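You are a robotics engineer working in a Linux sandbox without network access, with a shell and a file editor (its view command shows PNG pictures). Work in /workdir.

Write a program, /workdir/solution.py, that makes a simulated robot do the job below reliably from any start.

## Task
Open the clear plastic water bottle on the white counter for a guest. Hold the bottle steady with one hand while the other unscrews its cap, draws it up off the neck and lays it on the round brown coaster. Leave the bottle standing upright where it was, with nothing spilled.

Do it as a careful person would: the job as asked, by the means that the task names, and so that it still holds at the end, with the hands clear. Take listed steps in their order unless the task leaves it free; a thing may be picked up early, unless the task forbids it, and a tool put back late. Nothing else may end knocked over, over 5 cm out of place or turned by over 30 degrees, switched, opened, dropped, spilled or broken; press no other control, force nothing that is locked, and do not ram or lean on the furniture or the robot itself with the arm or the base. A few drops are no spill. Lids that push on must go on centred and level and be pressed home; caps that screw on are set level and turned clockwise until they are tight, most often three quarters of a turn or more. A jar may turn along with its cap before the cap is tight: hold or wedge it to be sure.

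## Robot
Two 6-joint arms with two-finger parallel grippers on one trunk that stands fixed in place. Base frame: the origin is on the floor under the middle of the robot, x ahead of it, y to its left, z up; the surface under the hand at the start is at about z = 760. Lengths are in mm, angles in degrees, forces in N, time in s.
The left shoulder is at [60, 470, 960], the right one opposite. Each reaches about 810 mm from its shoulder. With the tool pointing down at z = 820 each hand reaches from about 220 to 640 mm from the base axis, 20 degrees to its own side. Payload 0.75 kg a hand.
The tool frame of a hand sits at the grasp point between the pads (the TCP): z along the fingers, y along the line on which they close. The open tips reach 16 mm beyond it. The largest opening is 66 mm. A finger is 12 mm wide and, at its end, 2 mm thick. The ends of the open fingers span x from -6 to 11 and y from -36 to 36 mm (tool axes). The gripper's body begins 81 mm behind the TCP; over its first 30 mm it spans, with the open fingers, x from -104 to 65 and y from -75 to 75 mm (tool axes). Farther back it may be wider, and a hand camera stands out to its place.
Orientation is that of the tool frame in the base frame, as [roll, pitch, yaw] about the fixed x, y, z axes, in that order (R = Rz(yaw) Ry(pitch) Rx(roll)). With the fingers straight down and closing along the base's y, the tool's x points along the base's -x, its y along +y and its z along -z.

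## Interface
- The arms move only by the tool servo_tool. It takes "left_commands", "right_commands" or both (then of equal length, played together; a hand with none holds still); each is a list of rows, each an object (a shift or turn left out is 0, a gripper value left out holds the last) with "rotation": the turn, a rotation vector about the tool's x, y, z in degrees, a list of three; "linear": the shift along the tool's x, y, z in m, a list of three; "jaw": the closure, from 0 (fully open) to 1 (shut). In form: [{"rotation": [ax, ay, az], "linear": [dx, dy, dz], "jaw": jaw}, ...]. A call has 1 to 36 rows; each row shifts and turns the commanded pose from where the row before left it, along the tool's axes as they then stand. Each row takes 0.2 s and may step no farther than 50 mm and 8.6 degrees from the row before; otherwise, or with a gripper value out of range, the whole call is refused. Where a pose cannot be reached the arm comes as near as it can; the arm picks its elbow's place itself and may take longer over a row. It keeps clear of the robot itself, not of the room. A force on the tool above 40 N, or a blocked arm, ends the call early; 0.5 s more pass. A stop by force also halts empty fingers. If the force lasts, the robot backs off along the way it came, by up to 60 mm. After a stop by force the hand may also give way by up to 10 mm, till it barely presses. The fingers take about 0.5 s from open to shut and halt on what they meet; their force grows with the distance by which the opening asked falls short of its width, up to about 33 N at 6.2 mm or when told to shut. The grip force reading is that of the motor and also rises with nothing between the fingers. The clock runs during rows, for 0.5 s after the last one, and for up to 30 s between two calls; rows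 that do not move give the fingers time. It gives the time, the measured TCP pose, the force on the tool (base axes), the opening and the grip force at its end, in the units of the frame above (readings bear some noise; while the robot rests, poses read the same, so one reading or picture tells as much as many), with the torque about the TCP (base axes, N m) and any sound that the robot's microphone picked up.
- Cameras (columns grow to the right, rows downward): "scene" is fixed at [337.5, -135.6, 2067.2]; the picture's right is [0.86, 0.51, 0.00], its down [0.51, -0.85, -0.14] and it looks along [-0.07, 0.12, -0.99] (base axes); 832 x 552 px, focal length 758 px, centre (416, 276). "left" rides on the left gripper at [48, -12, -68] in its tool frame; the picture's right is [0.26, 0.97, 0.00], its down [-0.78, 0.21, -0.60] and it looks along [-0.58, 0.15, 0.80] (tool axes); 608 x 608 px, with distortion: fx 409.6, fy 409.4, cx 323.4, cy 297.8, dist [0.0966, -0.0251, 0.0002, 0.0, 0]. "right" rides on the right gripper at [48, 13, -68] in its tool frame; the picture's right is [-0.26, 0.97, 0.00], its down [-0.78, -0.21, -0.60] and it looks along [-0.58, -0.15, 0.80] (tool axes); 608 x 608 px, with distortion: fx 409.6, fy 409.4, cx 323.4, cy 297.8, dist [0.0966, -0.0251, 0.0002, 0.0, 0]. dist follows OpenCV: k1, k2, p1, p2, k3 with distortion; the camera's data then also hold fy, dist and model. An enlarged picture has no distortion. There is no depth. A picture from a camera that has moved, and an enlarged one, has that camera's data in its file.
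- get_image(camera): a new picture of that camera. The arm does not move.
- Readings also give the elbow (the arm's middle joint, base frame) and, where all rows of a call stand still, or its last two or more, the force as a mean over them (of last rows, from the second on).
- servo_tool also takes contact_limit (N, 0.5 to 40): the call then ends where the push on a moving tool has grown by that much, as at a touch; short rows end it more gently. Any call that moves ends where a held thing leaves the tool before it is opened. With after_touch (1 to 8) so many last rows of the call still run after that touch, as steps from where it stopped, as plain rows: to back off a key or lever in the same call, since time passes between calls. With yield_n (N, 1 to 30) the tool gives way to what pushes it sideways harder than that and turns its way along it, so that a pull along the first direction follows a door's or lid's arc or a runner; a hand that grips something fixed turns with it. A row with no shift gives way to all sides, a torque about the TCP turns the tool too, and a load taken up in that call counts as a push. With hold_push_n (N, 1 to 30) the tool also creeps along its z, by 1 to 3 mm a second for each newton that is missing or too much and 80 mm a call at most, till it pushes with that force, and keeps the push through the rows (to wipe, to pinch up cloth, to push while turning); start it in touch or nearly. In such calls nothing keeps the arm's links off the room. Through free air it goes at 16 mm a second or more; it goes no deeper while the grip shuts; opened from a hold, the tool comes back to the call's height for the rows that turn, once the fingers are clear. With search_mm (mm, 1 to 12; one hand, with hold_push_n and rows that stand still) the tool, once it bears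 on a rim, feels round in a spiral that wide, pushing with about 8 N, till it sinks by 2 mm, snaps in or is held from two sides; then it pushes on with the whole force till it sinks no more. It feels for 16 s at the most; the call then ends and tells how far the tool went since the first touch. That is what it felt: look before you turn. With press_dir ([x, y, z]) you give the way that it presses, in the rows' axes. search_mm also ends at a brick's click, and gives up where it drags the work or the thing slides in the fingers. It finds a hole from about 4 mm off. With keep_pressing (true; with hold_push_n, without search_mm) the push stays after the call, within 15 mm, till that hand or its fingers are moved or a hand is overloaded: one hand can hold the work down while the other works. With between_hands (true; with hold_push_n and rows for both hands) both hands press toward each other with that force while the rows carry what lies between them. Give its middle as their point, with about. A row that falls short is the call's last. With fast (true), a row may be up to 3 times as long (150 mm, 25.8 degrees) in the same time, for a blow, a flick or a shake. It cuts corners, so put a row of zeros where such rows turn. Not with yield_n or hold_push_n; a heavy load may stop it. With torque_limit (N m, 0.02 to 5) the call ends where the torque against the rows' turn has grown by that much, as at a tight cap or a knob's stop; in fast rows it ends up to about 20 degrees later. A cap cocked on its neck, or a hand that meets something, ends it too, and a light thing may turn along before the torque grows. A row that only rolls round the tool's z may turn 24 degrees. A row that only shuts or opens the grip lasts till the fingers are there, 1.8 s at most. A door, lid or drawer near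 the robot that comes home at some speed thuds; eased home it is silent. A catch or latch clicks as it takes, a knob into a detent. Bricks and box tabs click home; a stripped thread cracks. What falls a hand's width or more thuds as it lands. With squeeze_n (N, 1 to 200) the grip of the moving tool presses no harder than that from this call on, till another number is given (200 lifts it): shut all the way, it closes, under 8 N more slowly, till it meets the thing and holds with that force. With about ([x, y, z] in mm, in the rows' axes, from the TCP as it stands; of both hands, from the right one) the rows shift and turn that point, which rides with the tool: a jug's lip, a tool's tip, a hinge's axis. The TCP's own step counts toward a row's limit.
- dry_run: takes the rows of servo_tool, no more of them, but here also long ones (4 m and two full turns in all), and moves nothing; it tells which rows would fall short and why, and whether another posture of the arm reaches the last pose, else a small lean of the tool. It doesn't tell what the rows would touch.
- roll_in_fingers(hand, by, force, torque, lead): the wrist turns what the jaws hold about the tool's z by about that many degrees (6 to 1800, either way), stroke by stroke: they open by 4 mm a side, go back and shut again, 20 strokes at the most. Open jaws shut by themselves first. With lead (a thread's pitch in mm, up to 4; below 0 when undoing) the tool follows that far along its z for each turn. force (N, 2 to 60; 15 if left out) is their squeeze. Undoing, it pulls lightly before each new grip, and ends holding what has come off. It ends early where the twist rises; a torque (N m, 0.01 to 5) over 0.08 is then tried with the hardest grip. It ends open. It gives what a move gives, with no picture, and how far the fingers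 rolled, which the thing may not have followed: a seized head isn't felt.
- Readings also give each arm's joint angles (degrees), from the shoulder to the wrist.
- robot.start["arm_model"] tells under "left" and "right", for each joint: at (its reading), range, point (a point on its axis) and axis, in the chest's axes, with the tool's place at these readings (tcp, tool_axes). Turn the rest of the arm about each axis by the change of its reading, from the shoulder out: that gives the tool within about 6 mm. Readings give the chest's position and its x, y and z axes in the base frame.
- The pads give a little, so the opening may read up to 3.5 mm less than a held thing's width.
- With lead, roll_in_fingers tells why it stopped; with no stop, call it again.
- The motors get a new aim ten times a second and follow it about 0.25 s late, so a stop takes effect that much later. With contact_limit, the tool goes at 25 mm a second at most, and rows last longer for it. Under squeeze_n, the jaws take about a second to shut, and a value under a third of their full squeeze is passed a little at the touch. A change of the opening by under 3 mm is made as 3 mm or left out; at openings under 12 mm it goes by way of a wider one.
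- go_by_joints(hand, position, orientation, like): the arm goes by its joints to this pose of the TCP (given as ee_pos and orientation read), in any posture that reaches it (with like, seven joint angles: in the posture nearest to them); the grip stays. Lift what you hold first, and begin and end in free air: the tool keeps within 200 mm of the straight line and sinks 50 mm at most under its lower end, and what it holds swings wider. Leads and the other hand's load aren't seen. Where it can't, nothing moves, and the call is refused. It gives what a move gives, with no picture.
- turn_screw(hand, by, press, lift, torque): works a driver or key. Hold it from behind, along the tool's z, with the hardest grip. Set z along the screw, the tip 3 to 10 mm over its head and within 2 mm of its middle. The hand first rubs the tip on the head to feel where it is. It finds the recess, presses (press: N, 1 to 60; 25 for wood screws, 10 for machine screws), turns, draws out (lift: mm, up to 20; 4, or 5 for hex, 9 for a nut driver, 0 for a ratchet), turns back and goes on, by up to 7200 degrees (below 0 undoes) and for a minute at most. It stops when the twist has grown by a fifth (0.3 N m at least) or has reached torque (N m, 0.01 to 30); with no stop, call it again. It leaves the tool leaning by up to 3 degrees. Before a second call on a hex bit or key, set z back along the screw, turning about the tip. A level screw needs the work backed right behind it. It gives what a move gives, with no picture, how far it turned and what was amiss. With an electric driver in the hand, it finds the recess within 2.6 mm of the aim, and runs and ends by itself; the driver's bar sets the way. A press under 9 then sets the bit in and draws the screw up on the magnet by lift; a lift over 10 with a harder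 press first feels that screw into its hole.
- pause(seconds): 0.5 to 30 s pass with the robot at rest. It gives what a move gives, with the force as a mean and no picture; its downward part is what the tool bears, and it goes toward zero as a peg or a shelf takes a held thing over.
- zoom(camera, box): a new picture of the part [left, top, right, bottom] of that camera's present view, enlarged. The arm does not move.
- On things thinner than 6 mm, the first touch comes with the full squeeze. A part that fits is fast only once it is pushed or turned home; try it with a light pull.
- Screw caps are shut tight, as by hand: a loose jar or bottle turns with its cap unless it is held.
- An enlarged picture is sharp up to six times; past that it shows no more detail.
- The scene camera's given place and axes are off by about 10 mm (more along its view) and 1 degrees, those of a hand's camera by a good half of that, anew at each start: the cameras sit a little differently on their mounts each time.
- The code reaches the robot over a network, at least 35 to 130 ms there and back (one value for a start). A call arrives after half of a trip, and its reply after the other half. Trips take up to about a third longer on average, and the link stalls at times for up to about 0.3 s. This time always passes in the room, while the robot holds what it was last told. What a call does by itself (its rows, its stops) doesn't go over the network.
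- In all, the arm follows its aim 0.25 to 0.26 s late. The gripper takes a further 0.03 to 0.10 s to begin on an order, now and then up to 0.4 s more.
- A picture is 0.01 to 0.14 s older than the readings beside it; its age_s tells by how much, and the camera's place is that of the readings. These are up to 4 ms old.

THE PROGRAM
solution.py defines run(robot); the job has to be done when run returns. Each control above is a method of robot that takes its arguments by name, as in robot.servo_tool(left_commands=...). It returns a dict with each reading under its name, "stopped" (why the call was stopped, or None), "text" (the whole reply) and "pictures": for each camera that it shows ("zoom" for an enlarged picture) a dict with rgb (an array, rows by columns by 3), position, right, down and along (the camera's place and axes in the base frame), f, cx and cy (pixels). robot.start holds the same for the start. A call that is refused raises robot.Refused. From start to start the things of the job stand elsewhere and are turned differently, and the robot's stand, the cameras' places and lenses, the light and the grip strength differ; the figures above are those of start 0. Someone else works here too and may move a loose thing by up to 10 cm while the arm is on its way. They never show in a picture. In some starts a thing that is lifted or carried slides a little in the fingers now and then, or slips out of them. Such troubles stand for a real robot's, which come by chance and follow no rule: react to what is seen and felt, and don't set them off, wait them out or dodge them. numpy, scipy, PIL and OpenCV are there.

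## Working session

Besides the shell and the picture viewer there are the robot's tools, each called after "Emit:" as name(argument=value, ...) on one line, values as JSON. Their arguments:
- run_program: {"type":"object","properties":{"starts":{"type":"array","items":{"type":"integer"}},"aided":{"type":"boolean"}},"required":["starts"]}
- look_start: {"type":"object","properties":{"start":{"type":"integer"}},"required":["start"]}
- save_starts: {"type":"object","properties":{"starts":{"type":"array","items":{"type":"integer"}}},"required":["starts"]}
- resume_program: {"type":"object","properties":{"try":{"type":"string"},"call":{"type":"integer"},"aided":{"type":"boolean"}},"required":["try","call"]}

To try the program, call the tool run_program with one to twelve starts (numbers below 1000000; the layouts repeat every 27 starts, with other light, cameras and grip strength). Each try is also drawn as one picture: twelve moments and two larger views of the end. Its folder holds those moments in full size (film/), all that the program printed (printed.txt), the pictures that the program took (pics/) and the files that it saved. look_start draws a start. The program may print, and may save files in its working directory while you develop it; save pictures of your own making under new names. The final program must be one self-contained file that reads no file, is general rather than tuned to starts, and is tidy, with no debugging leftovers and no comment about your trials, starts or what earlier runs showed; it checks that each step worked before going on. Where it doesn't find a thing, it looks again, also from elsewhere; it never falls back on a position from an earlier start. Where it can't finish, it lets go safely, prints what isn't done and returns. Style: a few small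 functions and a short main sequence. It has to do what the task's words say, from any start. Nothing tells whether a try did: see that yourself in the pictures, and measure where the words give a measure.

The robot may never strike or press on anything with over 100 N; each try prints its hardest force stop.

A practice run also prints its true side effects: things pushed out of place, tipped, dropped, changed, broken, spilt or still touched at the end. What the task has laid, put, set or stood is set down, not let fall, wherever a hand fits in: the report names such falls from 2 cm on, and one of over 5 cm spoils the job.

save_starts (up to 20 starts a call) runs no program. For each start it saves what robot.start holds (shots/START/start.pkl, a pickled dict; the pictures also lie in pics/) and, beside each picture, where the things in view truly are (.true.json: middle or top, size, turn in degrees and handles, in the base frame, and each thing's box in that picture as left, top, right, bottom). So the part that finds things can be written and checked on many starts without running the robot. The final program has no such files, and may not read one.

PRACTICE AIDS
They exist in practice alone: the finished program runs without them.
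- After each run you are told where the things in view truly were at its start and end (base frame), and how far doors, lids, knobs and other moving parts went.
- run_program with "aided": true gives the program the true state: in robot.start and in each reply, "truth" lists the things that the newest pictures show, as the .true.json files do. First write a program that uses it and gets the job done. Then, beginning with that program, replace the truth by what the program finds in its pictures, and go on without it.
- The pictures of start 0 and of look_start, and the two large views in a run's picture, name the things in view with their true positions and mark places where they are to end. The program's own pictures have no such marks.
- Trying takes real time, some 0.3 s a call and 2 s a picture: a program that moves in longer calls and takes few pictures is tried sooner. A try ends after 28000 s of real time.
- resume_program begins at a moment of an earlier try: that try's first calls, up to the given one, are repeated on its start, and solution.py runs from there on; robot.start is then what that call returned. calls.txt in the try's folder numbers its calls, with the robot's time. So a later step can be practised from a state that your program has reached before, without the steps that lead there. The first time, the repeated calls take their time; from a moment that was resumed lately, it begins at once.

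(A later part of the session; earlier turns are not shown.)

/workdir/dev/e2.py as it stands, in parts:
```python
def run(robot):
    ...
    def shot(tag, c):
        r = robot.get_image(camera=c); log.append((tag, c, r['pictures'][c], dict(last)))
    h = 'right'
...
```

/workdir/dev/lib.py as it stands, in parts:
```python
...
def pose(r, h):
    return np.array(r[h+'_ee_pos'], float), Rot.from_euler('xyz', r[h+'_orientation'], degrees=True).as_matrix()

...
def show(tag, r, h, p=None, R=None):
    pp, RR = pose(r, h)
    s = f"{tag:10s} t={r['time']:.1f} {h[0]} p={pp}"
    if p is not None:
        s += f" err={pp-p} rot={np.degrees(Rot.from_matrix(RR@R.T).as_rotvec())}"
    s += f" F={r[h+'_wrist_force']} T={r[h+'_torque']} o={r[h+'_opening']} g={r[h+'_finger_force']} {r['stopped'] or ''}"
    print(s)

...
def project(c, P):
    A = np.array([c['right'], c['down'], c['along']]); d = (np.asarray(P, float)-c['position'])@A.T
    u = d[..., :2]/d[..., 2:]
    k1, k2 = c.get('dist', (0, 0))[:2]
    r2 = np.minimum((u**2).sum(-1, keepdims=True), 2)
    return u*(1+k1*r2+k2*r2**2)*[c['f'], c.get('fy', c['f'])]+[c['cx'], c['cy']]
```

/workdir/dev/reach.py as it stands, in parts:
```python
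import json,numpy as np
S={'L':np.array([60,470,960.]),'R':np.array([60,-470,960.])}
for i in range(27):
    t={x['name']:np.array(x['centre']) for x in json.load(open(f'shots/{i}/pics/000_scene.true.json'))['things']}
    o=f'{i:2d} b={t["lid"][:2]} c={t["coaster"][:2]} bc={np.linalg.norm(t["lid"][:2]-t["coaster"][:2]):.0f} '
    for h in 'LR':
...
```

View /tmp/a.png

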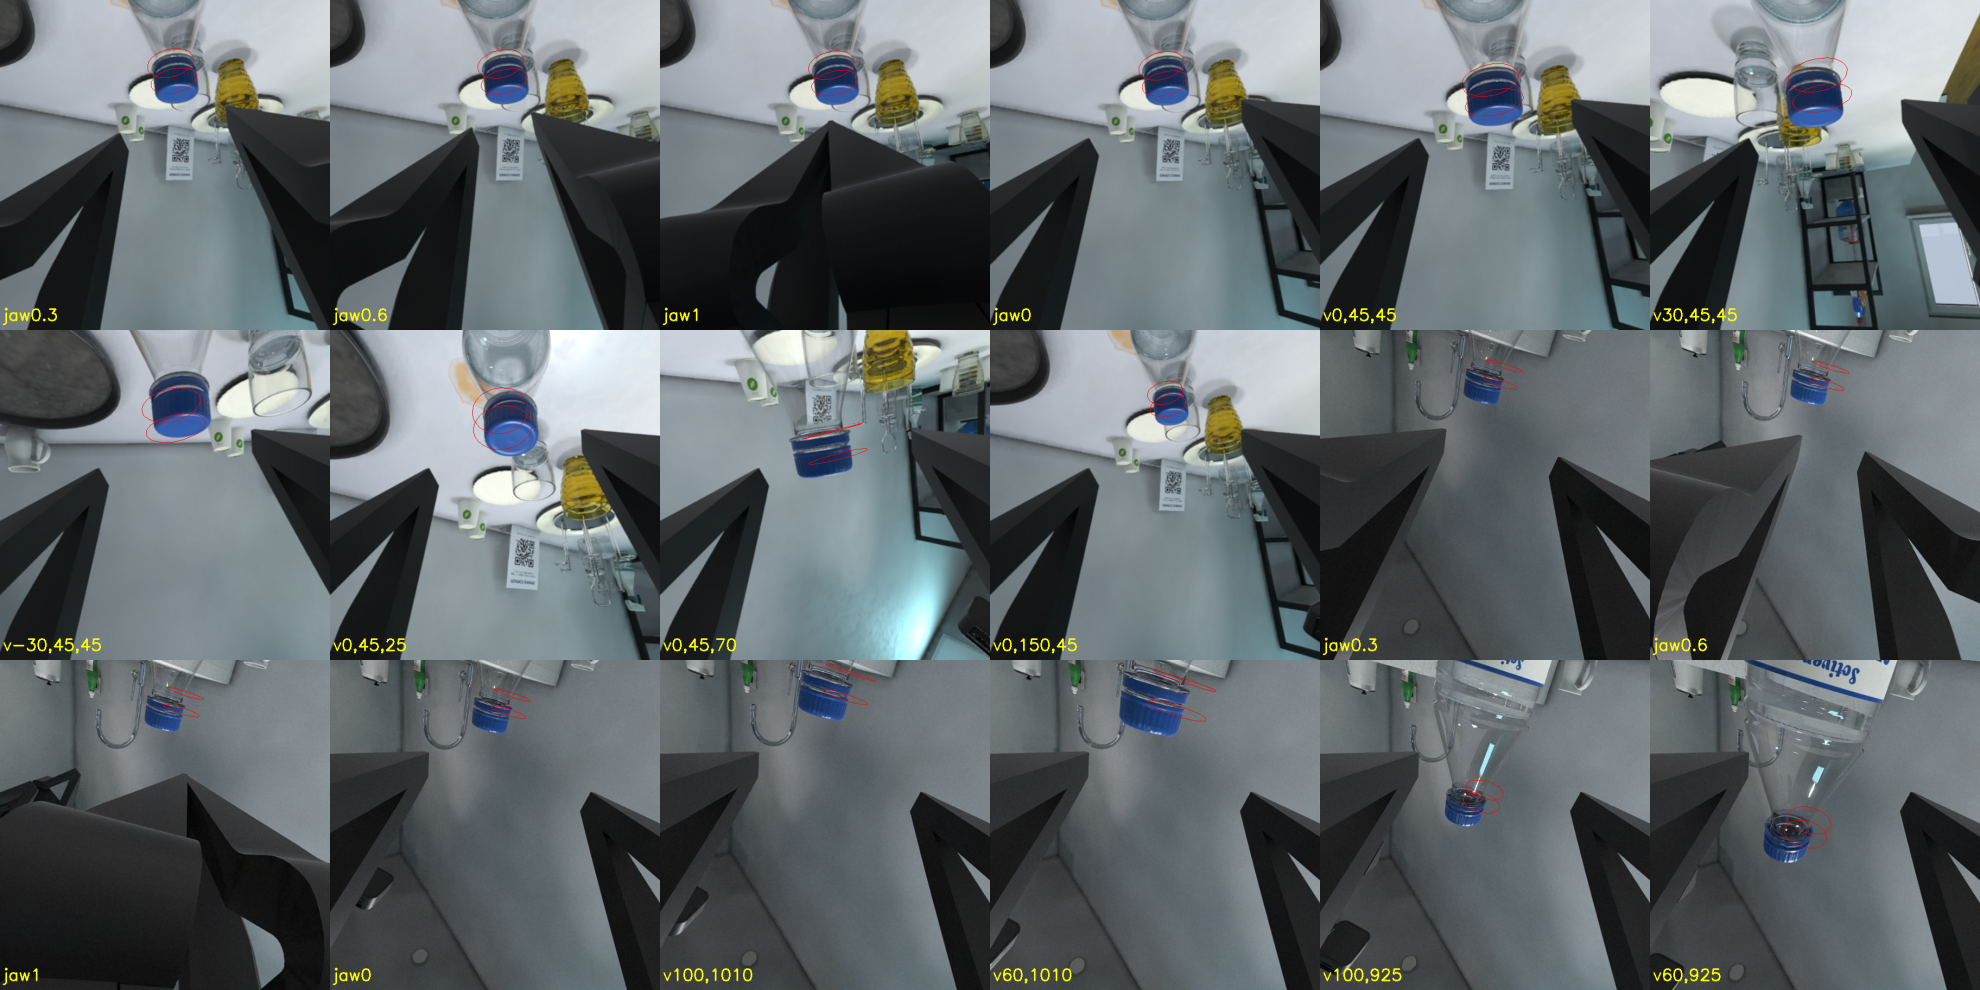

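```bash
cd /workdir; cat > dev/fing.py <<'E'
import sys; sys.path.insert(0,'dev')
from lib import *
from PIL import Image
from scipy.optimize import least_squares
from scipy.ndimage import map_coordinates
def toolcam(c,r,h):
    p,R=pose(r,h); d=dict(c); d['position']=R.T@(c['position']-p)
    for k in ('right','down','along'): d[k]=R.T@c[k]
    return d
def model(th,half):
    # returns points, tangents, inside pts
    A,B,uA,uB=th[0:3],th[3:6],np.r_[th[6:8],-1],np.r_[th[8:10],-1]
    segs=[]
    for s in (-1,1):
        f=lambda P:(P+[0,half,0])*[1,s,1]
        L=np.linspace(2,30,10)[:,None]; t=np.linspace(.3,.85,4)[:,None]
        segs+=[(f(A+uA*L),uA*[1,s,1],-s),(f(A+(B-A)*t),(B-A)*[1,s,1],s),(f(B+uB*L),uB*[1,s,1],s)]
    P=np.vstack([s[0] for s in segs]); Tn=np.vstack([np.tile(s[1]/np.linalg.norm(s[1])*s[2],(len(s[0]),1)) for s in segs])
    return P,Tn
def normals(c,P,Tn):
    u=project(c,P); t=project(c,P+.5*Tn)-u; t/=np.linalg.norm(t,axis=-1,keepdims=True)
    return u,np.stack([-t[...,1],t[...,0]],-1)
def samp(g,u): return map_coordinates(g,[u[...,1],u[...,0]],order=1,mode='nearest')
data=[]
for i in range(40):
    s=pickle.load(open(f'shots/{i}/start.pkl','rb'))
    for h in ('left','right'): data.append(((i,h,0),toolcam(s['pictures'][h],s,h),33.))
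for i in (1,15,26):
    T,log=pickle.load(open(f'runs/004_start{i}/log.pkl','rb'))
    for tag,h,c,r in log:
        if tag in('jaw0','jaw0.3'): data.append(((i,h,0),toolcam(c,r,h),r[h+'_opening']/2))
th=np.array([5,2,16,-5,0,16,.33,.25,-.33,0.])
keys=sorted({d[0] for d in data}); off={k:np.zeros(6) for k in keys}
G=[np.log(cv2.GaussianBlur(d[1]['rgb'].mean(2).astype(np.float32),(0,0),1)+15) for d in data]
def mv(P,o): return Rot.from_rotvec(np.radians(o[3:])).apply(P-[0,0,10])+[0,0,10]+o[:3]
grid=np.stack(np.meshgrid(*[np.arange(-16,17,1.5)]*3),-1).reshape(-1,1,3)
for (k,c,half),g in list(zip(data,G))[:80]:
    P,Tn=model(th,half); u,n=normals(c,P,Tn); U=project(c,P+grid)
    sc=np.clip(samp(g,U+7*n)-samp(g,U-7*n),-.5,.5).mean(1); off[k][:3]=grid[sc.argmax(),0]
for it,rng in enumerate((18,14,10,6,4,4)):
    obs=[]
    for (k,c,half),g in zip(data,G):
        P,Tn=model(th,half); u,n=normals(c,mv(P,off[k]),Tn); t=np.arange(-rng,rng+.1,.25)
        U=u[:,None]+t[:,None]*n[:,None]; e=np.exp(samp(g,U+n[:,None]))-np.exp(samp(g,U-n[:,None]))
        ok=(e.max(1)>8)&(u>3).all(1)&(u<604).all(1)
        obs.append((u+t[e.argmax(1)][:,None]*n,n,ok))
    def res(th,k,o):
        out=[]
        for (kk,c,half),(q,n,ok) in zip(data,obs):
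            if k is None or kk==k:
                out.append((((project(c,mv(model(th,half)[0],off[kk] if k is None else o))-q)*n).sum(1))[ok])
        return np.concatenate(out)
    def full(x):
        t=x[:10]; O=x[10:].reshape(-1,6)
        for k,o in zip(keys,O): off[k]=o
        return np.r_[res(t,None,None),(O[:,3:]/1.).ravel(),O[:,:3].ravel()/30,(t[2]-16)*20,(t[5]-16)*20,t[4]*20,(t[0]+t[3])*20]
    x=np.r_[th,np.concatenate([off[k] for k in keys])]
    from scipy.sparse import lil_matrix
    nr=len(full(x)); S=lil_matrix((nr,len(x)),dtype=int); S[:,:10]=1; j=0
    for (kk,c,half),(q,n,ok) in zip(data,obs):
        i=keys.index(kk); S[j:j+ok.sum(),10+6*i:16+6*i]=1; j+=ok.sum()
    for b in (3,0):
        for i in range(len(keys)):
            S[j:j+3,10+6*i:16+6*i]=1; j+=3
    s=least_squares(full,x,jac_sparsity=S,loss='soft_l1',f_scale=.7,x_scale='jac',max_nfev=25); full(s.x); th=s.x[:10]
    print(th.round(3).tolist(),np.median(np.abs(s.fun)))
for h in ('left','right'):
    O=np.array([off[k] for k in keys if k[1]==h]); print(h,O.mean(0),O.std(0),np.abs(O).max(0))
print([(k,off[k].round(1).tolist()) for k in keys if k[0] in (1,15,26)])
pickle.dump(off,open('dev/off.pkl','wb'))
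tiles=[]
for (k,c,half) in data[:6]+data[80:86]:
    im=(255*(c['rgb']/255.)**.6).astype(np.uint8).copy()
    for u in project(c,mv(model(th,half)[0],off[k])): cv2.circle(im,tuple(u.round().astype(int)),2,(255,0,0),-1)
    tiles.append(im[130:430])
Image.fromarray(np.vstack([np.hstack(tiles[k:k+3]) for k in (0,3,6,9)])).save('/tmp/a.png')
E
time python3 dev/fing.py
```

```text
[5.11, 0.074, 16.016, -5.075, 0.033, 15.993, 0.227, 0.382, -0.279, 0.063] 0.2703910294683872
[5.124, 0.673, 16.443, -5.123, 0.327, 15.852, 0.202, 0.43, -0.35, 0.094] 0.17823903794492096
[5.12, 0.577, 16.332, -5.12, 0.242, 15.744, 0.2, 0.435, -0.35, 0.094] 0.18369695482743953
[5.102, 0.474, 16.293, -5.102, 0.134, 15.709, 0.2, 0.436, -0.347, 0.092] 0.1973666008133198
[5.107, 0.429, 16.314, -5.107, 0.108, 15.753, 0.202, 0.43, -0.343, 0.09] 0.2061074021300576
[5.108, 0.46, 16.346, -5.108, 0.132, 15.797, 0.202, 0.431, -0.344, 0.091] 0.20816541667015043
left [2.1 0.2 2.  0.1 0.  0.2] [4.1 3.9 4.7 0.3 0.4 0.3] [10.8 12.  11.5  0.8  1.   0.9]
right [ 3.  -0.4  0.6  0.  -0.1 -0.3] [5.2 3.  6.3 0.4 0.4 0.4] [12.6  9.5 15.1  1.3  1.   1.7]
[((1, 'left', 0), [-9.7, 0.1, 4.3, -0.4, -0.4, 0.5]), ((1, 'right', 0), [-4.3, 2.9, 0.4, 0.7, -1.0, 0.0]), ((15, 'left', 0), [6.9, -0.1, -0.1, 0.0, -0.7, -0.2]), ((15, 'right', 0), [0.8, -0.9, 4.2, -1.3, 0.0, -1.7]), ((26, 'left', 0), [0.4, 1.2, 7.6, 0.2, 0.1, 0.3]), ((26, 'right', 0), [-2.2, -1.5, 3.8, -1.1, -0.4, -1.0])]
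real	0m43.139s
user	0m41.472s
sys	0m0.560s
```

View /tmp/a.png

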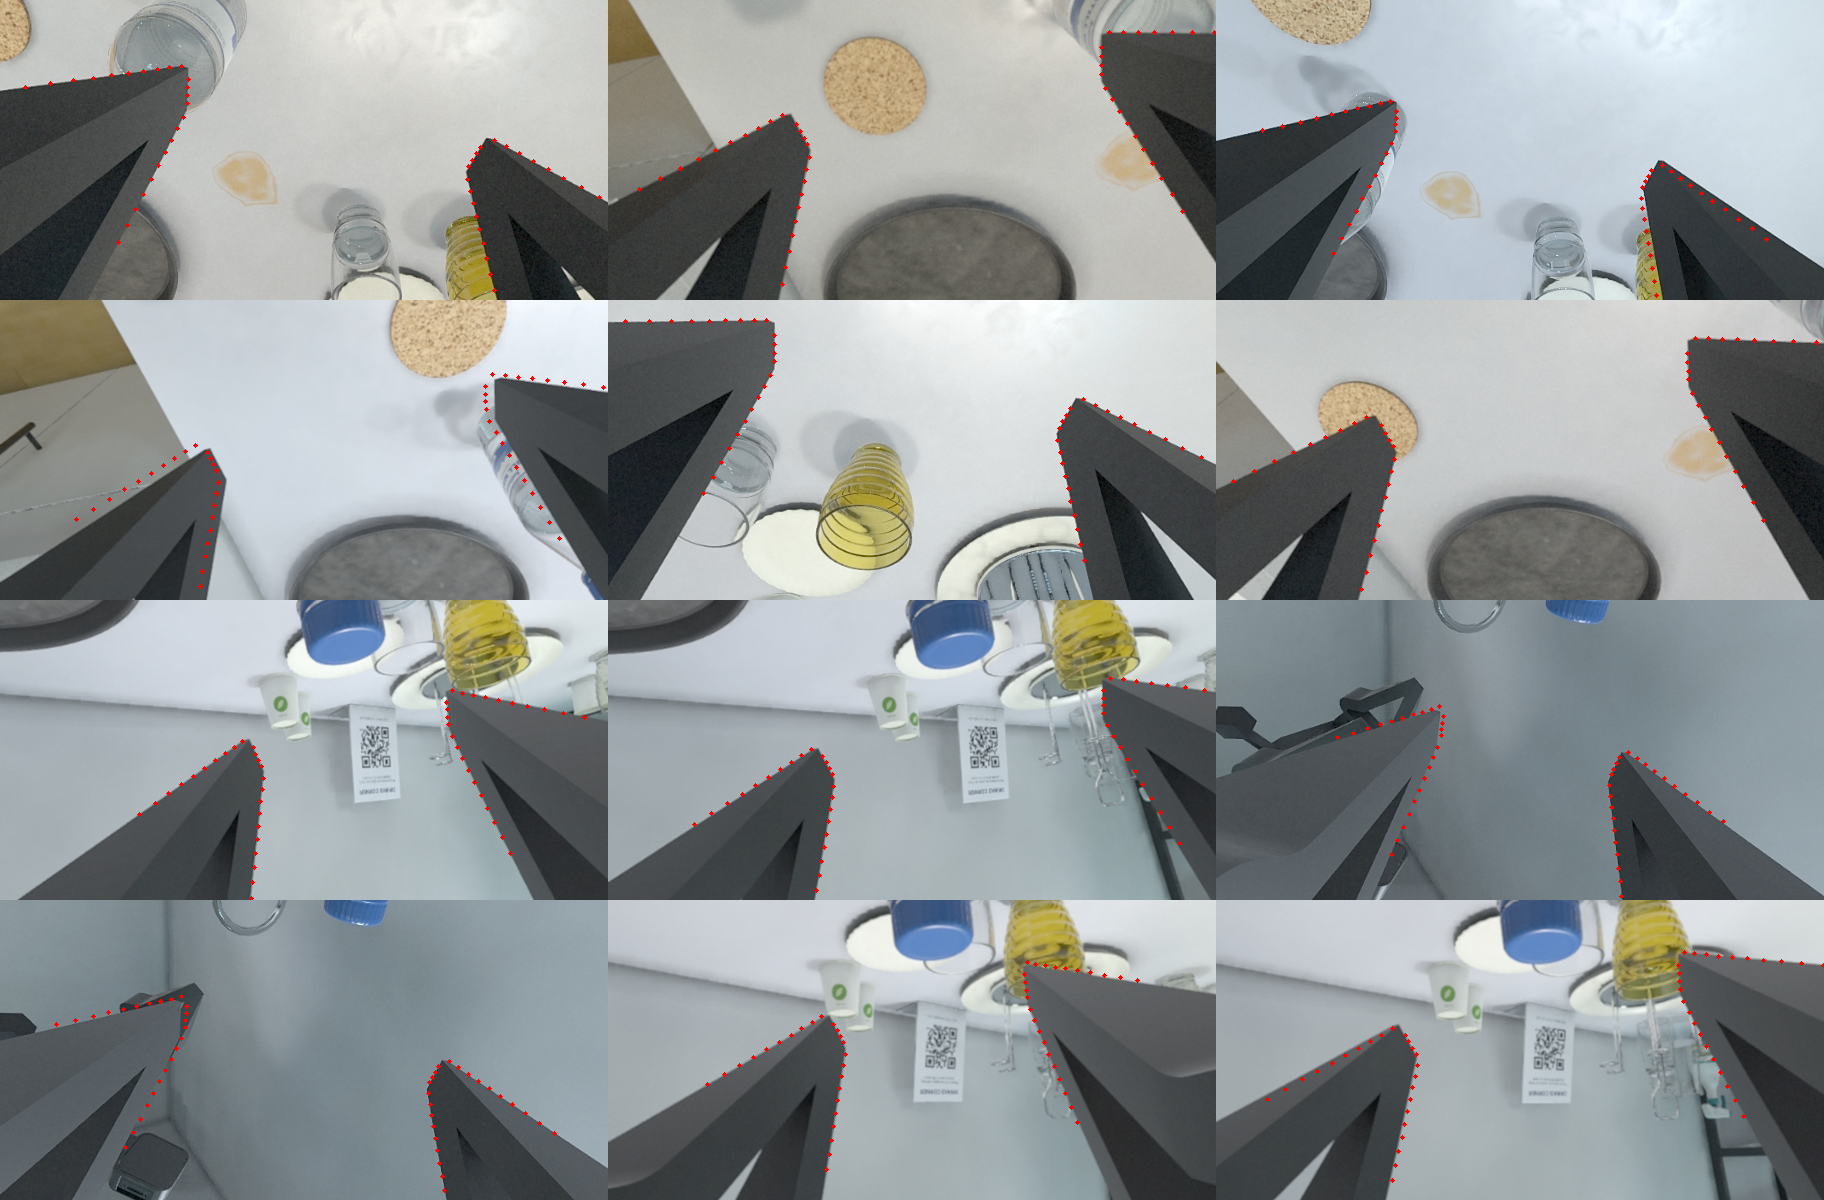

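```bash
cd /workdir; sed -i "s/data.append(((i,h,0),toolcam(c,r,h)/data.append(((i,h,1),toolcam(c,r,h)/; s/^for (k,c,half),g in list(zip(data,G))\[:80\]:/for (k,c,half),g in [x for x in zip(data,G) if x[0][2]>30]:/" dev/fing.py
python3 - <<'E'
import re
s=open('/workdir/dev/fing.py').read()
s=s.replace("    for tag,h,c,r in log:\n        if tag in('jaw0','jaw0.3')","    import json\n    for h in ('left','right'):\n        c=json.load(open(f'runs/004_start{i}/pics/000_{h}.json')); c={k:(np.array(v) if isinstance(v,list) else v) for k,v in c.items()}; c['rgb']=np.array(Image.open(f'runs/004_start{i}/pics/000_{h}.png').convert('RGB')); log.append(('jaw0',h,c,pickle.load(open(f'shots/{i}/start.pkl','rb'))))\n    for tag,h,c,r in log:\n        if tag in('jaw0','jaw0.3')")
open('/workdir/dev/fing.py','w').write(s)
E
python3 dev/fing.py
python3 - <<'E'
import pickle,numpy as np
from PIL import Image
T,log=pickle.load(open('/workdir/runs/004_start15/log.pkl','rb'))
d={(t,h):c for t,h,c,r in log}
W=Image.new('RGB',(1800,600))
W.paste(Image.fromarray(d['v0,45,70','right']['rgb']).crop((210,130,390,310)).resize((600,600),Image.LANCZOS),(0,0))
W.paste(Image.fromarray(d['v0,45,25','right']['rgb']).crop((240,80,420,260)).resize((600,600),Image.LANCZOS),(600,0))
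W.paste(Image.fromarray(d['v60,925','left']['rgb']).crop((170,230,350,410)).resize((600,600),Image.LANCZOS),(1200,0))
W.save('/tmp/a.png')
E
```

```text
[5.114, 0.06, 16.016, -5.094, 0.037, 15.996, 0.228, 0.38, -0.278, 0.063] 0.2684980601584239
[5.115, 0.686, 16.494, -5.116, 0.324, 15.864, 0.203, 0.43, -0.349, 0.094] 0.17355457325119278
[5.11, 0.596, 16.395, -5.109, 0.243, 15.745, 0.201, 0.436, -0.35, 0.094] 0.17898160848642375
[5.101, 0.478, 16.322, -5.101, 0.135, 15.708, 0.201, 0.434, -0.346, 0.092] 0.1888102679186698
[5.101, 0.434, 16.336, -5.1, 0.105, 15.759, 0.203, 0.43, -0.343, 0.09] 0.20343476115442188
[5.106, 0.456, 16.369, -5.106, 0.126, 15.792, 0.202, 0.431, -0.343, 0.091] 0.20826805218610683
left [2.  0.2 2.1 0.1 0.  0.2] [4.4 3.8 4.6 0.3 0.4 0.3] [10.8 12.  11.5  0.8  1.   0.9]
right [ 2.6 -0.2  0.7 -0.  -0.1 -0.3] [5.2 3.  6.  0.4 0.4 0.4] [12.3  9.5 14.5  1.2  1.   1.6]
[((1, 'left', 0), [-8.7, 0.4, 3.9, 0.1, -0.6, -0.0]), ((1, 'left', 1), [-9.7, 0.1, 4.3, -0.4, -0.3, 0.5]), ((1, 'right', 0), [-5.4, 4.3, -0.5, 0.0, -0.6, -0.6]), ((1, 'right', 1), [-4.3, 2.9, 0.3, 0.7, -1.0, 0.0]), ((15, 'left', 0), [7.3, 0.1, -0.5, 0.1, -0.7, -0.2]), ((15, 'left', 1), [6.9, -0.1, -0.1, 0.0, -0.6, -0.2]), ((15, 'right', 0), [1.0, 0.8, 3.0, -0.3, -0.0, -0.5]), ((15, 'right', 1), [0.8, -0.9, 4.2, -1.2, 0.0, -1.6]), ((26, 'left', 0), [1.6, 1.5, 6.5, 0.4, 0.2, 0.1]), ((26, 'left', 1), [0.4, 1.2, 7.6, 0.2, 0.2, 0.3]), ((26, 'right', 0), [-2.6, 0.3, 2.9, -0.3, -0.2, -0.3]), ((26, 'right', 1), [-2.2, -1.5, 3.7, -1.0, -0.3, -1.0])]
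```

View /tmp/a.png

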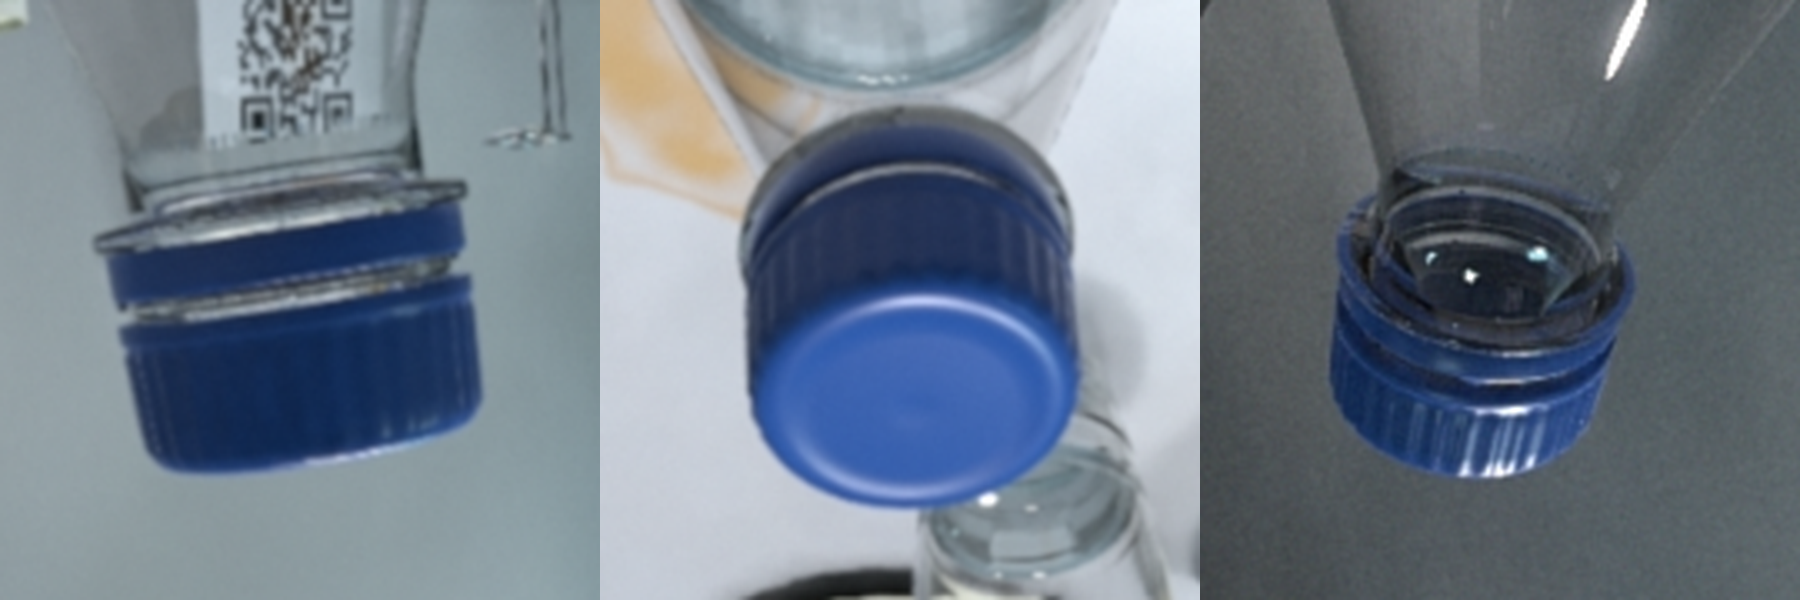

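```bash
cd /workdir; cat > dev/fing2.py <<'E'
# finger geometry from three openings, one offset per camera
import re
src=open('dev/fing.py').read().split("data=[]")[0]; exec(src)
data=[]
for i in (1,15,26):
    T,log=pickle.load(open(f'runs/004_start{i}/log.pkl','rb'))
    s=pickle.load(open(f'shots/{i}/start.pkl','rb'))
    for tag,h,c,r in log:
        if tag in('jaw0','jaw0.3','jaw0.6') and h=='right': data.append(((i,h),toolcam(c,r,h),r[h+'_opening']/2))
    data.append(((i,'right'),toolcam(s['pictures']['right'],s,'right'),33.))
O=pickle.load(open('dev/off.pkl','rb'))
for i in (0,2,3,5,6,7,8,9,10,11):
    s=pickle.load(open(f'shots/{i}/start.pkl','rb'))
    for h in ('left','right'): data.append(((i,h),toolcam(s['pictures'][h],s,h),33.))
keys=sorted({d[0] for d in data}); off={k:O[k+(0,)].copy() for k in keys}
G=[cv2.GaussianBlur(d[1]['rgb'].mean(2).astype(np.float32),(0,0),1) for d in data]
def mv(P,o): return Rot.from_rotvec(np.radians(o[3:])).apply(P-[0,0,10])+[0,0,10]+o[:3]
th=np.array([5.106, 0.456, 16.369, -5.106, 0.126, 15.792, 0.202, 0.431, -0.343, 0.091])
for it,rng in enumerate((12,8,5,3)):
    obs=[]
    for (k,c,half),g in zip(data,G):
        P,Tn=model(th,half); u,n=normals(c,mv(P,off[k]),Tn); t=np.arange(-rng,rng+.1,.25)
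        U=u[:,None]+t[:,None]*n[:,None]; e=samp(g,U+n[:,None])-samp(g,U-n[:,None])
        ok=(e.max(1)>8)&(u>3).all(1)&(u<604).all(1)
        if half<15: ok&=np.arange(len(ok))%24>=10
        obs.append((u+t[e.argmax(1)][:,None]*n,n,ok))
    def full(x):
        t=x[:10]; O=x[10:].reshape(-1,6)
        for k,o in zip(keys,O): off[k]=o
        out=[(((project(c,mv(model(t,half)[0],off[kk]))-q)*n).sum(1))[ok] for (kk,c,half),(q,n,ok) in zip(data,obs)]
        return np.r_[np.concatenate(out),(O[:,3:]/1.5).ravel(),(t[2]+t[5]-32)*20,(t[0]+t[3])*20]
    s=least_squares(full,np.r_[th,np.concatenate([off[k] for k in keys])],loss='soft_l1',f_scale=.7,x_scale='jac',max_nfev=12); full(s.x); th=s.x[:10]
    print(th.round(3).tolist(),np.median(np.abs(s.fun)))
print(np.array([off[k] for k in keys]).mean(0),[(k,off[k].round(1).tolist()) for k in keys if k[0] in (1,15,26)])
E
time python3 dev/fing2.py
```

```text
[4.951, 0.244, 16.184, -4.929, -0.2, 14.731, 0.181, 0.496, -0.404, 0.121] 0.23905574686953138
[4.985, 0.261, 16.522, -4.984, -0.168, 15.475, 0.185, 0.477, -0.393, 0.115] 0.2210736833809955
[4.989, 0.291, 16.545, -4.989, -0.127, 15.455, 0.195, 0.451, -0.381, 0.11] 0.22736322414215757
[5.002, 0.278, 16.491, -5.002, -0.107, 15.509, 0.194, 0.455, -0.376, 0.107] 0.20514355355319347
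[ 2.   0.5  0.7 -0.1  0.1 -0.2] [((1, 'right'), [-4.0, 3.0, -0.2, 0.4, -0.9, -0.1]), ((15, 'right'), [1.0, -0.8, 3.8, -1.2, 0.1, -1.5]), ((26, 'right'), [-1.9, -1.4, 3.2, -1.2, -0.3, -1.0])]
real	0m28.255s
user	0m30.241s
sys	0m0.380s
```

```bash
cd /workdir; cat > /tmp/t.py <<'E'
import sys; sys.path.insert(0,'dev')
from lib import *
import json
for i in range(0,40):
    s=pickle.load(open(f'shots/{i}/start.pkl','rb')); im=s['pictures']['scene']['rgb'].astype(float)
    t={x['name']:x for x in json.load(open(f'shots/{i}/pics/000_scene.true.json'))['things']}
    def med(n):
        b=t[n]['box']; cx,cy=(b[0]+b[2])//2,(b[1]+b[3])//2; w,h=max(2,(b[2]-b[0])//4),max(2,(b[3]-b[1])//4)
        return im[cy-h:cy+h,cx-w:cx+w].reshape(-1,3)
    px=im.reshape(-1,3); g=px.mean(1); w=np.median(px[g>np.percentile(g,80)],0)
    c=np.median(med('lid'),0); k=np.median(med('coaster'),0)
    if i%2==0: print(i,'white',w,'cap',c,((c[2]-c[:2])/(c[2]+20)).round(2).tolist(),'cork',k,(k/w/(k/w)[0]).round(2).tolist(),med('coaster').mean(1).std().round())
E
python3 /tmp/t.py
```

```text
0 white [215. 221. 215.] cap [ 89. 112. 165.] [0.41, 0.29] cork [179. 148.  98.] [1.0, 0.8, 0.55] 23.0
2 white [218. 220. 219.] cap [ 77. 111. 177.] [0.51, 0.34] cork [186.5 151.  100. ] [1.0, 0.8, 0.53] 18.0
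4 white [241. 238. 229.] cap [ 66. 103. 170.] [0.55, 0.35] cork [212. 166. 106.] [1.0, 0.79, 0.53] 27.0
6 white [247. 252. 252.] cap [ 89. 129. 204.] [0.51, 0.33] cork [214.  177.5 123. ] [1.0, 0.81, 0.56] 35.0
8 white [216. 220. 216.] cap [ 48.   97.  171.5] [0.64, 0.39] cork [213. 173. 114.] [1.0, 0.8, 0.54] 31.0
10 white [235. 247. 251.] cap [ 69.  110.5 187. ] [0.57, 0.37] cork [214. 180. 124.] [1.0, 0.8, 0.54] 21.0
12 white [227. 237. 228.] cap [114.5 154.  203.5] [0.4, 0.22] cork [206. 170. 109.] [1.0, 0.79, 0.53] 32.0
14 white [204. 211. 215.] cap [158. 174. 221.] [0.26, 0.2] cork [170. 140.  97.] [1.0, 0.8, 0.54] 30.0
16 white [200. 208. 205.] cap [ 54.   97.  166.5] [0.6, 0.37] cork [198. 162. 107.] [1.0, 0.79, 0.53] 36.0
18 white [202. 218. 227.] cap [ 59.  105.  183.5] [0.61, 0.39] cork [199. 168. 119.] [1.0, 0.78, 0.53] 23.0
20 white [211. 219. 229.] cap [ 41.  95. 186.] [0.7, 0.44] cork [210. 174. 124.] [1.0, 0.8, 0.54] 23.0
22 white [167. 173. 177.] cap [ 51.   85.5 147. ] [0.57, 0.37] cork [160. 128.  86.] [1.0, 0.77, 0.51] 10.0
24 white [190. 189. 181.] cap [ 43.  81. 145.] [0.62, 0.39] cork [182.5 145.   92. ] [1.0, 0.8, 0.53] 22.0
26 white [192. 208. 214.] cap [ 45.  81. 147.] [0.61, 0.4] cork [228. 182. 120.] [1.0, 0.74, 0.47] 18.0
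28 white [189. 195. 194.] cap [ 42.  83. 150.] [0.64, 0.39] cork [183. 150.  99.] [1.0, 0.79, 0.53] 21.0
30 white [222. 226. 223.] cap [ 81. 110. 171.] [0.47, 0.32] cork [206. 169. 114.] [1.0, 0.81, 0.55] 25.0
32 white [163. 173. 176.] cap [ 49.   82.5 144.5] [0.58, 0.38] cork [168.  138.5  94. ] [1.0, 0.78, 0.52] 16.0
34 white [225. 232. 236.] cap [ 99. 127. 190.] [0.43, 0.3] cork [198. 164. 113.] [1.0, 0.8, 0.54] 29.0
36 white [192. 201. 199.] cap [ 43.  83. 151.] [0.63, 0.4] cork [174. 146.  97.] [1.0, 0.8, 0.54] 19.0
38 white [217. 214. 203.] cap [ 64.   92.  144.5] [0.49, 0.32] cork [180. 142.  91.] [1.0, 0.8, 0.54] 30.0
```

```bash
cd /workdir; cat > dev/base.py <<'E'
import warnings

import cv2
import numpy as np
from scipy.ndimage import map_coordinates
from scipy.optimize import least_squares
from scipy.spatial.transform import Rotation

UP = np.array([0.0, 0.0, 1.0])
COUNTER_Z = 760.0
CAP_TOP_Z = COUNTER_Z + 216
COASTER_TOP_Z = COUNTER_Z + 6
CAP = [(13.3, 0.0), (15.0, -0.9), (15.6, -2.5), (15.8, -13.0)]
RING = [(15.9, -15.0), (15.9, -19.3)]
COASTER = [(50.0, 0.0), (50.0, -5.0)]
TIP = 16.0


def heading(azimuth):
    return np.array([np.cos(np.radians(azimuth)), np.sin(np.radians(azimuth)), 0.0])


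def tool_axes(azimuth, lean):
    z = heading(azimuth) * np.sin(np.radians(lean)) - UP * np.cos(np.radians(lean))
    y = heading(azimuth + 90)
    return np.column_stack([np.cross(y, z), y, z])


def turn(degrees):
    return Rotation.from_rotvec(degrees, degrees=True).as_matrix()


class View:
    def __init__(self, picture, place=None, axes=None):
        self.picture, self.rgb = picture, picture["rgb"]
        self.place = np.array(picture["position"]) if place is None else place
        self.axes = np.column_stack([picture[k] for k in ("right", "down", "along")]) if axes is None else axes
        self.focal = np.array([picture["f"], picture.get("fy", picture["f"])])
        self.centre = np.array([picture["cx"], picture["cy"]])
        self.k1, self.k2 = picture.get("dist", (0, 0))[:2]

    def _stretch(self, flat):
        r2 = np.minimum((flat ** 2).sum(-1, keepdims=True), 2)
        return 1 + self.k1 * r2 + self.k2 * r2 ** 2

    def pixels(self, points):
        local = (points - self.place) @ self.axes
        flat = local[..., :2] / np.maximum(local[..., 2:], 1)
        return flat * self._stretch(flat) * self.focal + self.centre

    def ray(self, pixel):
        flat = seen = (pixel - self.centre) / self.focal
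        for _ in range(6):
            flat = seen / self._stretch(flat)
        way = self.axes @ np.append(flat, 1)
        return way / np.linalg.norm(way)


def finger_outline():
    near, far = np.array([5.1, 33.45, 16.35]), np.array([-5.1, 33.1, 15.8])
    back, tip = np.linspace(2, 30, 10), np.linspace(0.25, 0.85, 5)
    edges = [(near, np.array([0.2, 0.43, -1]), back, -1), (near, far - near, tip, 1),
             (far, np.array([-0.343, 0.09, -1]), back, 1)]
    points, ways = [], []
    for side in (-1, 1):
        for start, way, steps, sense in edges:
            points += [(start + way * t) * [1, side, 1] for t in steps]
            ways += [way * [1, side, 1] * sense * side / np.linalg.norm(way)] * len(steps)
    return np.array(points), np.array(ways)


def sample(image, pixels):
    return map_coordinates(image, [pixels[..., 1], pixels[..., 0]], order=1, mode="nearest")


def fit_fingers(view):
    grey = np.log(cv2.GaussianBlur(view.rgb.mean(2).astype(np.float32), (0, 0), 1) + 15)
    points, ways = finger_outline()
    along = view.pixels(points + ways) - view.pixels(points)
    out = along[:, ::-1] * [-1, 1] / np.linalg.norm(along, axis=1, keepdims=True)
    shifts = np.stack(np.meshgrid(*[np.arange(-19.5, 20, 1.5)] * 3), -1).reshape(-1, 1, 3)
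    tried = view.pixels(points + shifts)
    contrast = np.clip(sample(grey, tried + 6 * out) - sample(grey, tried - 6 * out), -0.4, 0.4)
    error = np.append(shifts[contrast.mean(1).argmax(), 0], np.zeros(3))

    def drawn(e):
        return view.pixels(points @ turn(e[3:]).T + e[:3])

    for span in (9, 4):
        line = drawn(error)[:, None] + np.arange(-span, span, 0.25)[:, None] * out[:, None]
        step = np.exp(sample(grey, line + out[:, None])) - np.exp(sample(grey, line - out[:, None]))
        edge, sharp = line[np.arange(len(line)), step.argmax(1)], step.max(1) > 5
        fit = least_squares(lambda e: np.append(((drawn(e) - edge) * out).sum(1) * sharp, 2 * e[3:]),
                            error, loss="cauchy", f_scale=1.0)
        error = fit.x
    return error, np.mean(sharp & (np.abs(fit.fun[:-3]) < 1.5))


def colours(view):
    rgb = cv2.GaussianBlur(view.rgb.astype(np.float32), (0, 0), 0.8)
    flat = rgb[::4, ::4].reshape(-1, 3)
    plain = flat[(flat.min(1) > 0.7 * flat.max(1)) & (flat.max(1) > 50) & (flat.max(1) < 250)]
    if len(plain) > 100:
        white = np.median(plain / plain.mean(1, keepdims=True), 0)
        rgb /= white
    return rgb


def blue_mask(view):
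    r, g, b = colours(view).transpose(2, 0, 1)
    return (b - r > 0.2 * (b + 25)) & (b - g > 0.13 * (b + 25))


def cork_mask(view):
    r, g, b = cv2.GaussianBlur(colours(view), (0, 0), 1.2).transpose(2, 0, 1)
    return (r > 50) & (b < 0.76 * r) & (b > 0.36 * r) & (g < 0.9 * r) & (g > 0.66 * r)


def blobs(mask, bridge):
    joined = cv2.morphologyEx(mask.astype(np.uint8), cv2.MORPH_OPEN, np.ones((2, 2), np.uint8), anchor=(0, 0)) if False else mask.astype(np.uint8)
    count, labels, stats, _ = cv2.connectedComponentsWithStats(joined)
    keep = np.isin(labels, np.flatnonzero(stats[:, 4] > 12)) & mask
    joined = cv2.dilate(keep.astype(np.uint8), np.ones((bridge, bridge), np.uint8))
    count, labels = cv2.connectedComponents(joined)
    found = [np.argwhere((labels == i) & keep)[:, ::-1] for i in range(1, count)]
    return sorted((b for b in found if len(b) > 50), key=len, reverse=True)[:8]


ANGLES = np.radians(np.arange(0, 360, 7.5))
COMPASS = np.column_stack([np.cos(ANGLES), np.sin(ANGLES)])


def lathe(profile):
    return np.vstack([np.column_stack([r * COMPASS, np.full(len(COMPASS), z)]) for r, z in profile])


def fit_round(view, blob, profile, free_tilt=0):
    hull = cv2.convexHull(blob.astype(np.int32))[:, 0].astype(float)
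    reach = (hull @ COMPASS.T).max(0)
    shape = lathe(profile)
    width = (reach[:24] + reach[24:]).max()
    guess = view.place + view.ray(hull.mean(0)) * view.focal[0] * 2.2 * shape[:, 0].max() / width

    def misfit(x):
        body = shape @ turn([x[3], x[4], 0]).T + x[:3]
        return np.append(((view.pixels(body) @ COMPASS.T).max(0) - reach), x[3:] / max(free_tilt, 0.01))

    fit = least_squares(misfit, np.append(guess, [0, 0]), loss="soft_l1", f_scale=0.7)
    return fit.x, np.abs(fit.fun[:-2]).mean(), width
E
cat > /tmp/t.py <<'E'
exec(open('dev/base.py').read())
import pickle,json,time
np.set_printoptions(precision=1, suppress=True, linewidth=160)
def pose(r, h):
    return np.array(r[h+'_ee_pos'], float), Rotation.from_euler('xyz', r[h+'_orientation'], degrees=True).as_matrix()
def eye(s,h):
    v=View(s['pictures'][h]); p,R=pose(s,h); v=View(v.picture,R.T@(v.place-p),R.T@v.axes)
    e,q=fit_fingers(v); T=turn(e[3:]); return T.T@(v.place-e[:3]),T.T@v.axes,e,q
t=time.time()
print([round(float(eye(pickle.load(open(f'shots/{i}/start.pkl','rb')),h)[3]),2) for i in range(40) for h in ('left','right')],time.time()-t)
for i in (1,15,26):
    s=pickle.load(open(f'shots/{i}/start.pkl','rb')); E={h:eye(s,h) for h in ('left','right')}
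    print(i,[E[h][2] for h in E])
    T,log=pickle.load(open(f'runs/004_start{i}/log.pkl','rb'))
    for tag,h,c,r in log:
        if tag in('jaw0.3','jaw0.6','jaw1'): continue
        p,R=pose(r,h); v=View(c,p+R@E[h][0],R@E[h][1])
        b=blobs(blue_mask(v),9); o=[fit_round(v,x,CAP+RING,0) for x in b]; k=int(np.argmin([x[1]/x[2] for x in o]))
        x,e,w=o[k]; x2,e2,_=fit_round(v,b[k],CAP+RING,10)
        print(f'  {h[0]} {tag:12s}',x[:3]-T['lid']-[0,0,6.3],f'{e:.2f} {w:.0f}  tilt',x2[:3]-T['lid']-[0,0,6.3],x2[3:],f'{e2:.2f}')
E
python3 /tmp/t.py
```

```text
[0.96, 1.0, 1.0, 0.96, 0.98, 0.98, 1.0, 1.0, 0.94, 0.94, 1.0, 1.0, 1.0, 1.0, 0.98, 0.96, 0.96, 0.8, 0.96, 0.9, 0.98, 0.98, 1.0, 0.98, 1.0, 0.98, 0.96, 0.96, 1.0, 0.98, 0.94, 1.0, 1.0, 1.0, 0.9, 0.94, 0.96, 0.96, 1.0, 1.0, 0.96, 0.92, 0.96, 0.9, 0.98, 0.98, 0.98, 1.0, 0.92, 1.0, 1.0, 0.98, 1.0, 1.0, 0.98, 0.96, 1.0, 1.0, 0.96, 1.0, 0.98, 0.98, 0.94, 0.94, 0.94, 0.96, 0.92, 1.0, 0.96, 0.96, 0.92, 0.98, 1.0, 1.0, 0.98, 1.0, 1.0, 0.92, 1.0, 0.96] 10.405506372451782
1 [array([-8.5,  0.4,  3.8,  0. , -0.6, -0.1]), array([-5.2,  4.3, -0.5,  0.1, -0.9, -0.6])]
  r jaw0         [3.2 9.1 5.1] 0.54 94  tilt [3.8 9.5 4.5] [ 2.8 -1.4] 0.39
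  r v0,45,45     [1.6 7.3 5.5] 0.61 115  tilt [2.  7.5 5.2] [ 2.4 -1.5] 0.46
  r v30,45,45    [2.3 6.8 3.2] 0.61 117  tilt [2.3 7.3 2.8] [ 2.2 -1.3] 0.49
  r v-30,45,45   [-0.2  8.1  3.6] 0.47 128  tilt [0.1 8.1 3.3] [ 1.3 -1.8] 0.32
  r v0,45,25     [2.8 9.  2. ] 0.52 113  tilt [2.7 8.9 1.7] [ 1.6 -1.7] 0.52
  r v0,45,70     [-2.2  7.4  9.7] 0.48 122  tilt [-3.   6.3  9.8] [ 4.  -2.8] 0.33
  r v0,150,45    [ 5.2 11.1  4.3] 0.44 73  tilt [ 6.  11.7  3.5] [ 2.4 -0.8] 0.37
  l jaw0         [19.2  8.4  7.4] 0.60 71  tilt [18.2  9.9  7.2] [-3.4 -0.2] 0.26
  l v100,1010    [13.3  9.   6.3] 1.07 97  tilt [12.9 10.1  6.2] [-3.2  1.4] 0.27
  l v60,1010     [11.5  8.8  6.8] 1.35 121  tilt [11.  10.1  6.8] [-4.9 -0.4] 0.32
  l v100,925     [15.1 14.3  6.6] 1.43 74  tilt [10.5 19.3  3.9] [-11.7  -6.2] 1.08
  l v60,925      [11.2 15.5  3.9] 1.09 87  tilt [ 9.2 17.6  2.6] [-7.3 -4.7] 0.88
15 [array([ 7.5,  0.1, -0.5,  0.1, -0.9, -0.2]), array([ 1. ,  0.8,  3. , -0.1, -0.1, -0.4])]
  r jaw0         [5.5 7.1 7.5] 0.94 93  tilt [6.6 6.8 6.8] [6.7 1.4] 0.30
  r v0,45,45     [4.8 4.8 7.9] 1.27 115  tilt [5.3 4.  7.7] [6.5 1.5] 0.57
  r v30,45,45    [5.8 4.9 9.8] 1.15 117  tilt [6.6 4.9 9.4] [5.7 2.5] 0.47
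  r v-30,45,45   [1.4 4.4 1.6] 1.03 125  tilt [1.6 3.5 1.5] [5.1 0.8] 0.33
  r v0,45,25     [2.1 9.  4.6] 0.85 115  tilt [2.1 8.1 4.2] [ 6.  -1.1] 0.48
  r v0,45,70     [ 9.3 -3.1 11.4] 1.90 118  tilt [ 8.7 -4.8 11.3] [6.9 0.5] 0.40
  r v0,150,45    [ 6.3 10.7  6.7] 0.74 72  tilt [ 7.4 10.3  6. ] [6.1 2.4] 0.36
  l jaw0         [ -7.4 -12.   23.1] 0.50 81  tilt [ -8.9 -10.   22.8] [-4.  -2.1] 0.21
  l v100,1010    [-9.9 -8.3 19.5] 0.46 112  tilt [-11.3  -6.5  19.5] [-5.6 -3.9] 0.34
  l v60,1010     [-10.   -7.6  17.6] 0.60 142  tilt [-11.4  -5.8  17.7] [-5.8 -4. ] 0.50
  l v100,925     [-12.   -5.6  22. ] 1.85 80  tilt [-16.5   2.   18.5] [-16.9  -7. ] 1.01
  l v60,925      [-14.5  -2.2  17. ] 2.16 98  tilt [-17.9   4.1  13.5] [-17.9  -7.1] 1.51
26 [array([1.6, 1.6, 6.6, 0.3, 0.1, 0. ]), array([-2.5,  0.3,  2.9, -0.1, -0.2, -0.2])]
  r jaw0         [ 9.8 -4.5 -7.3] 0.38 95  tilt [ 9.6 -4.6 -7.1] [-0.2  0.8] 0.35
  r v0,45,45     [ 9.3 -6.7 -4.6] 0.43 118  tilt [ 9.1 -6.7 -4.4] [-0.9  0.6] 0.39
  r v30,45,45    [4.2 1.2 3.4] 0.74 118  tilt [4.5 1.6 2.9] [3.3 0. ] 0.58
  r v-30,45,45   [ 12.1 -14.3  -5.9] 0.53 115  tilt [ 11.7 -13.9  -5.7] [-2.3  0.7] 0.28
  r v0,45,25     [ 5.1 -3.7 -4.6] 0.57 116  tilt [ 5.1 -3.9 -4.6] [1.3 0.3] 0.53
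  r v0,45,70     [ 20.9 -15.5  -1.8] 0.59 127  tilt [ 20.6 -15.5  -1.7] [ 0.6 -2.6] 0.51
  r v0,150,45    [  6.9  -2.3 -10.3] 0.60 77  tilt [ 6.  -2.9 -9.3] [-2.7  1.4] 0.56
  l jaw0         [15.9  3.8 17.3] 0.76 72  tilt [13.9  6.6 16.9] [-5.7 -1.8] 0.30
  l v100,1010    [11.1  4.4 14.9] 0.98 97  tilt [10.7  5.6 14.9] [-3.4  0.7] 0.27
  l v60,1010     [ 8.1  5.3 14.1] 1.28 121  tilt [ 7.6  6.6 14. ] [-4.4 -0. ] 0.31
  l v100,925     [14.7  8.4 18.9] 2.44 75  tilt [ 9.5 18.5 14.1] [-24.6  -3.1] 1.42
  l v60,925      [ 8.  12.7 13.1] 2.03 87  tilt [ 3.9 19.1  9.4] [-18.6  -6.4] 1.41
```

```bash
cd /workdir; cat > /tmp/t.py <<'E'
exec(open('dev/base.py').read())
import pickle
from PIL import Image
tiles=[]
for i in (1,15,26):
    T,log=pickle.load(open(f'runs/004_start{i}/log.pkl','rb'))
    for tag,h,c,r in log:
        if tag not in('v0,45,45','v0,45,25','v60,1010','v100,925','v60,925'): continue
        v=View(c); m=blue_mask(v); b=blobs(m,9); o=[fit_round(v,x,CAP+RING,0) for x in b]; k=int(np.argmin([x[1]/x[2] for x in o]))
        cx,cy=b[k].mean(0).astype(int); im=np.pad(v.rgb,((90,90),(90,90),(0,0)))[cy:cy+180,cx:cx+180]; mm=np.pad(m,90)[cy:cy+180,cx:cx+180]
        im=cv2.resize(im,(360,360),interpolation=cv2.INTER_CUBIC); cs,_=cv2.findContours(cv2.resize(mm.astype(np.uint8),(360,360),interpolation=0),cv2.RETR_LIST,1); cv2.drawContours(im,cs,-1,(255,255,0),1); tiles.append(im)
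Image.fromarray(np.vstack([np.hstack(tiles[k:k+5]) for k in (0,5,10)])).save('/tmp/a.png')
E
python3 /tmp/t.py
```

```text
(no output)
```

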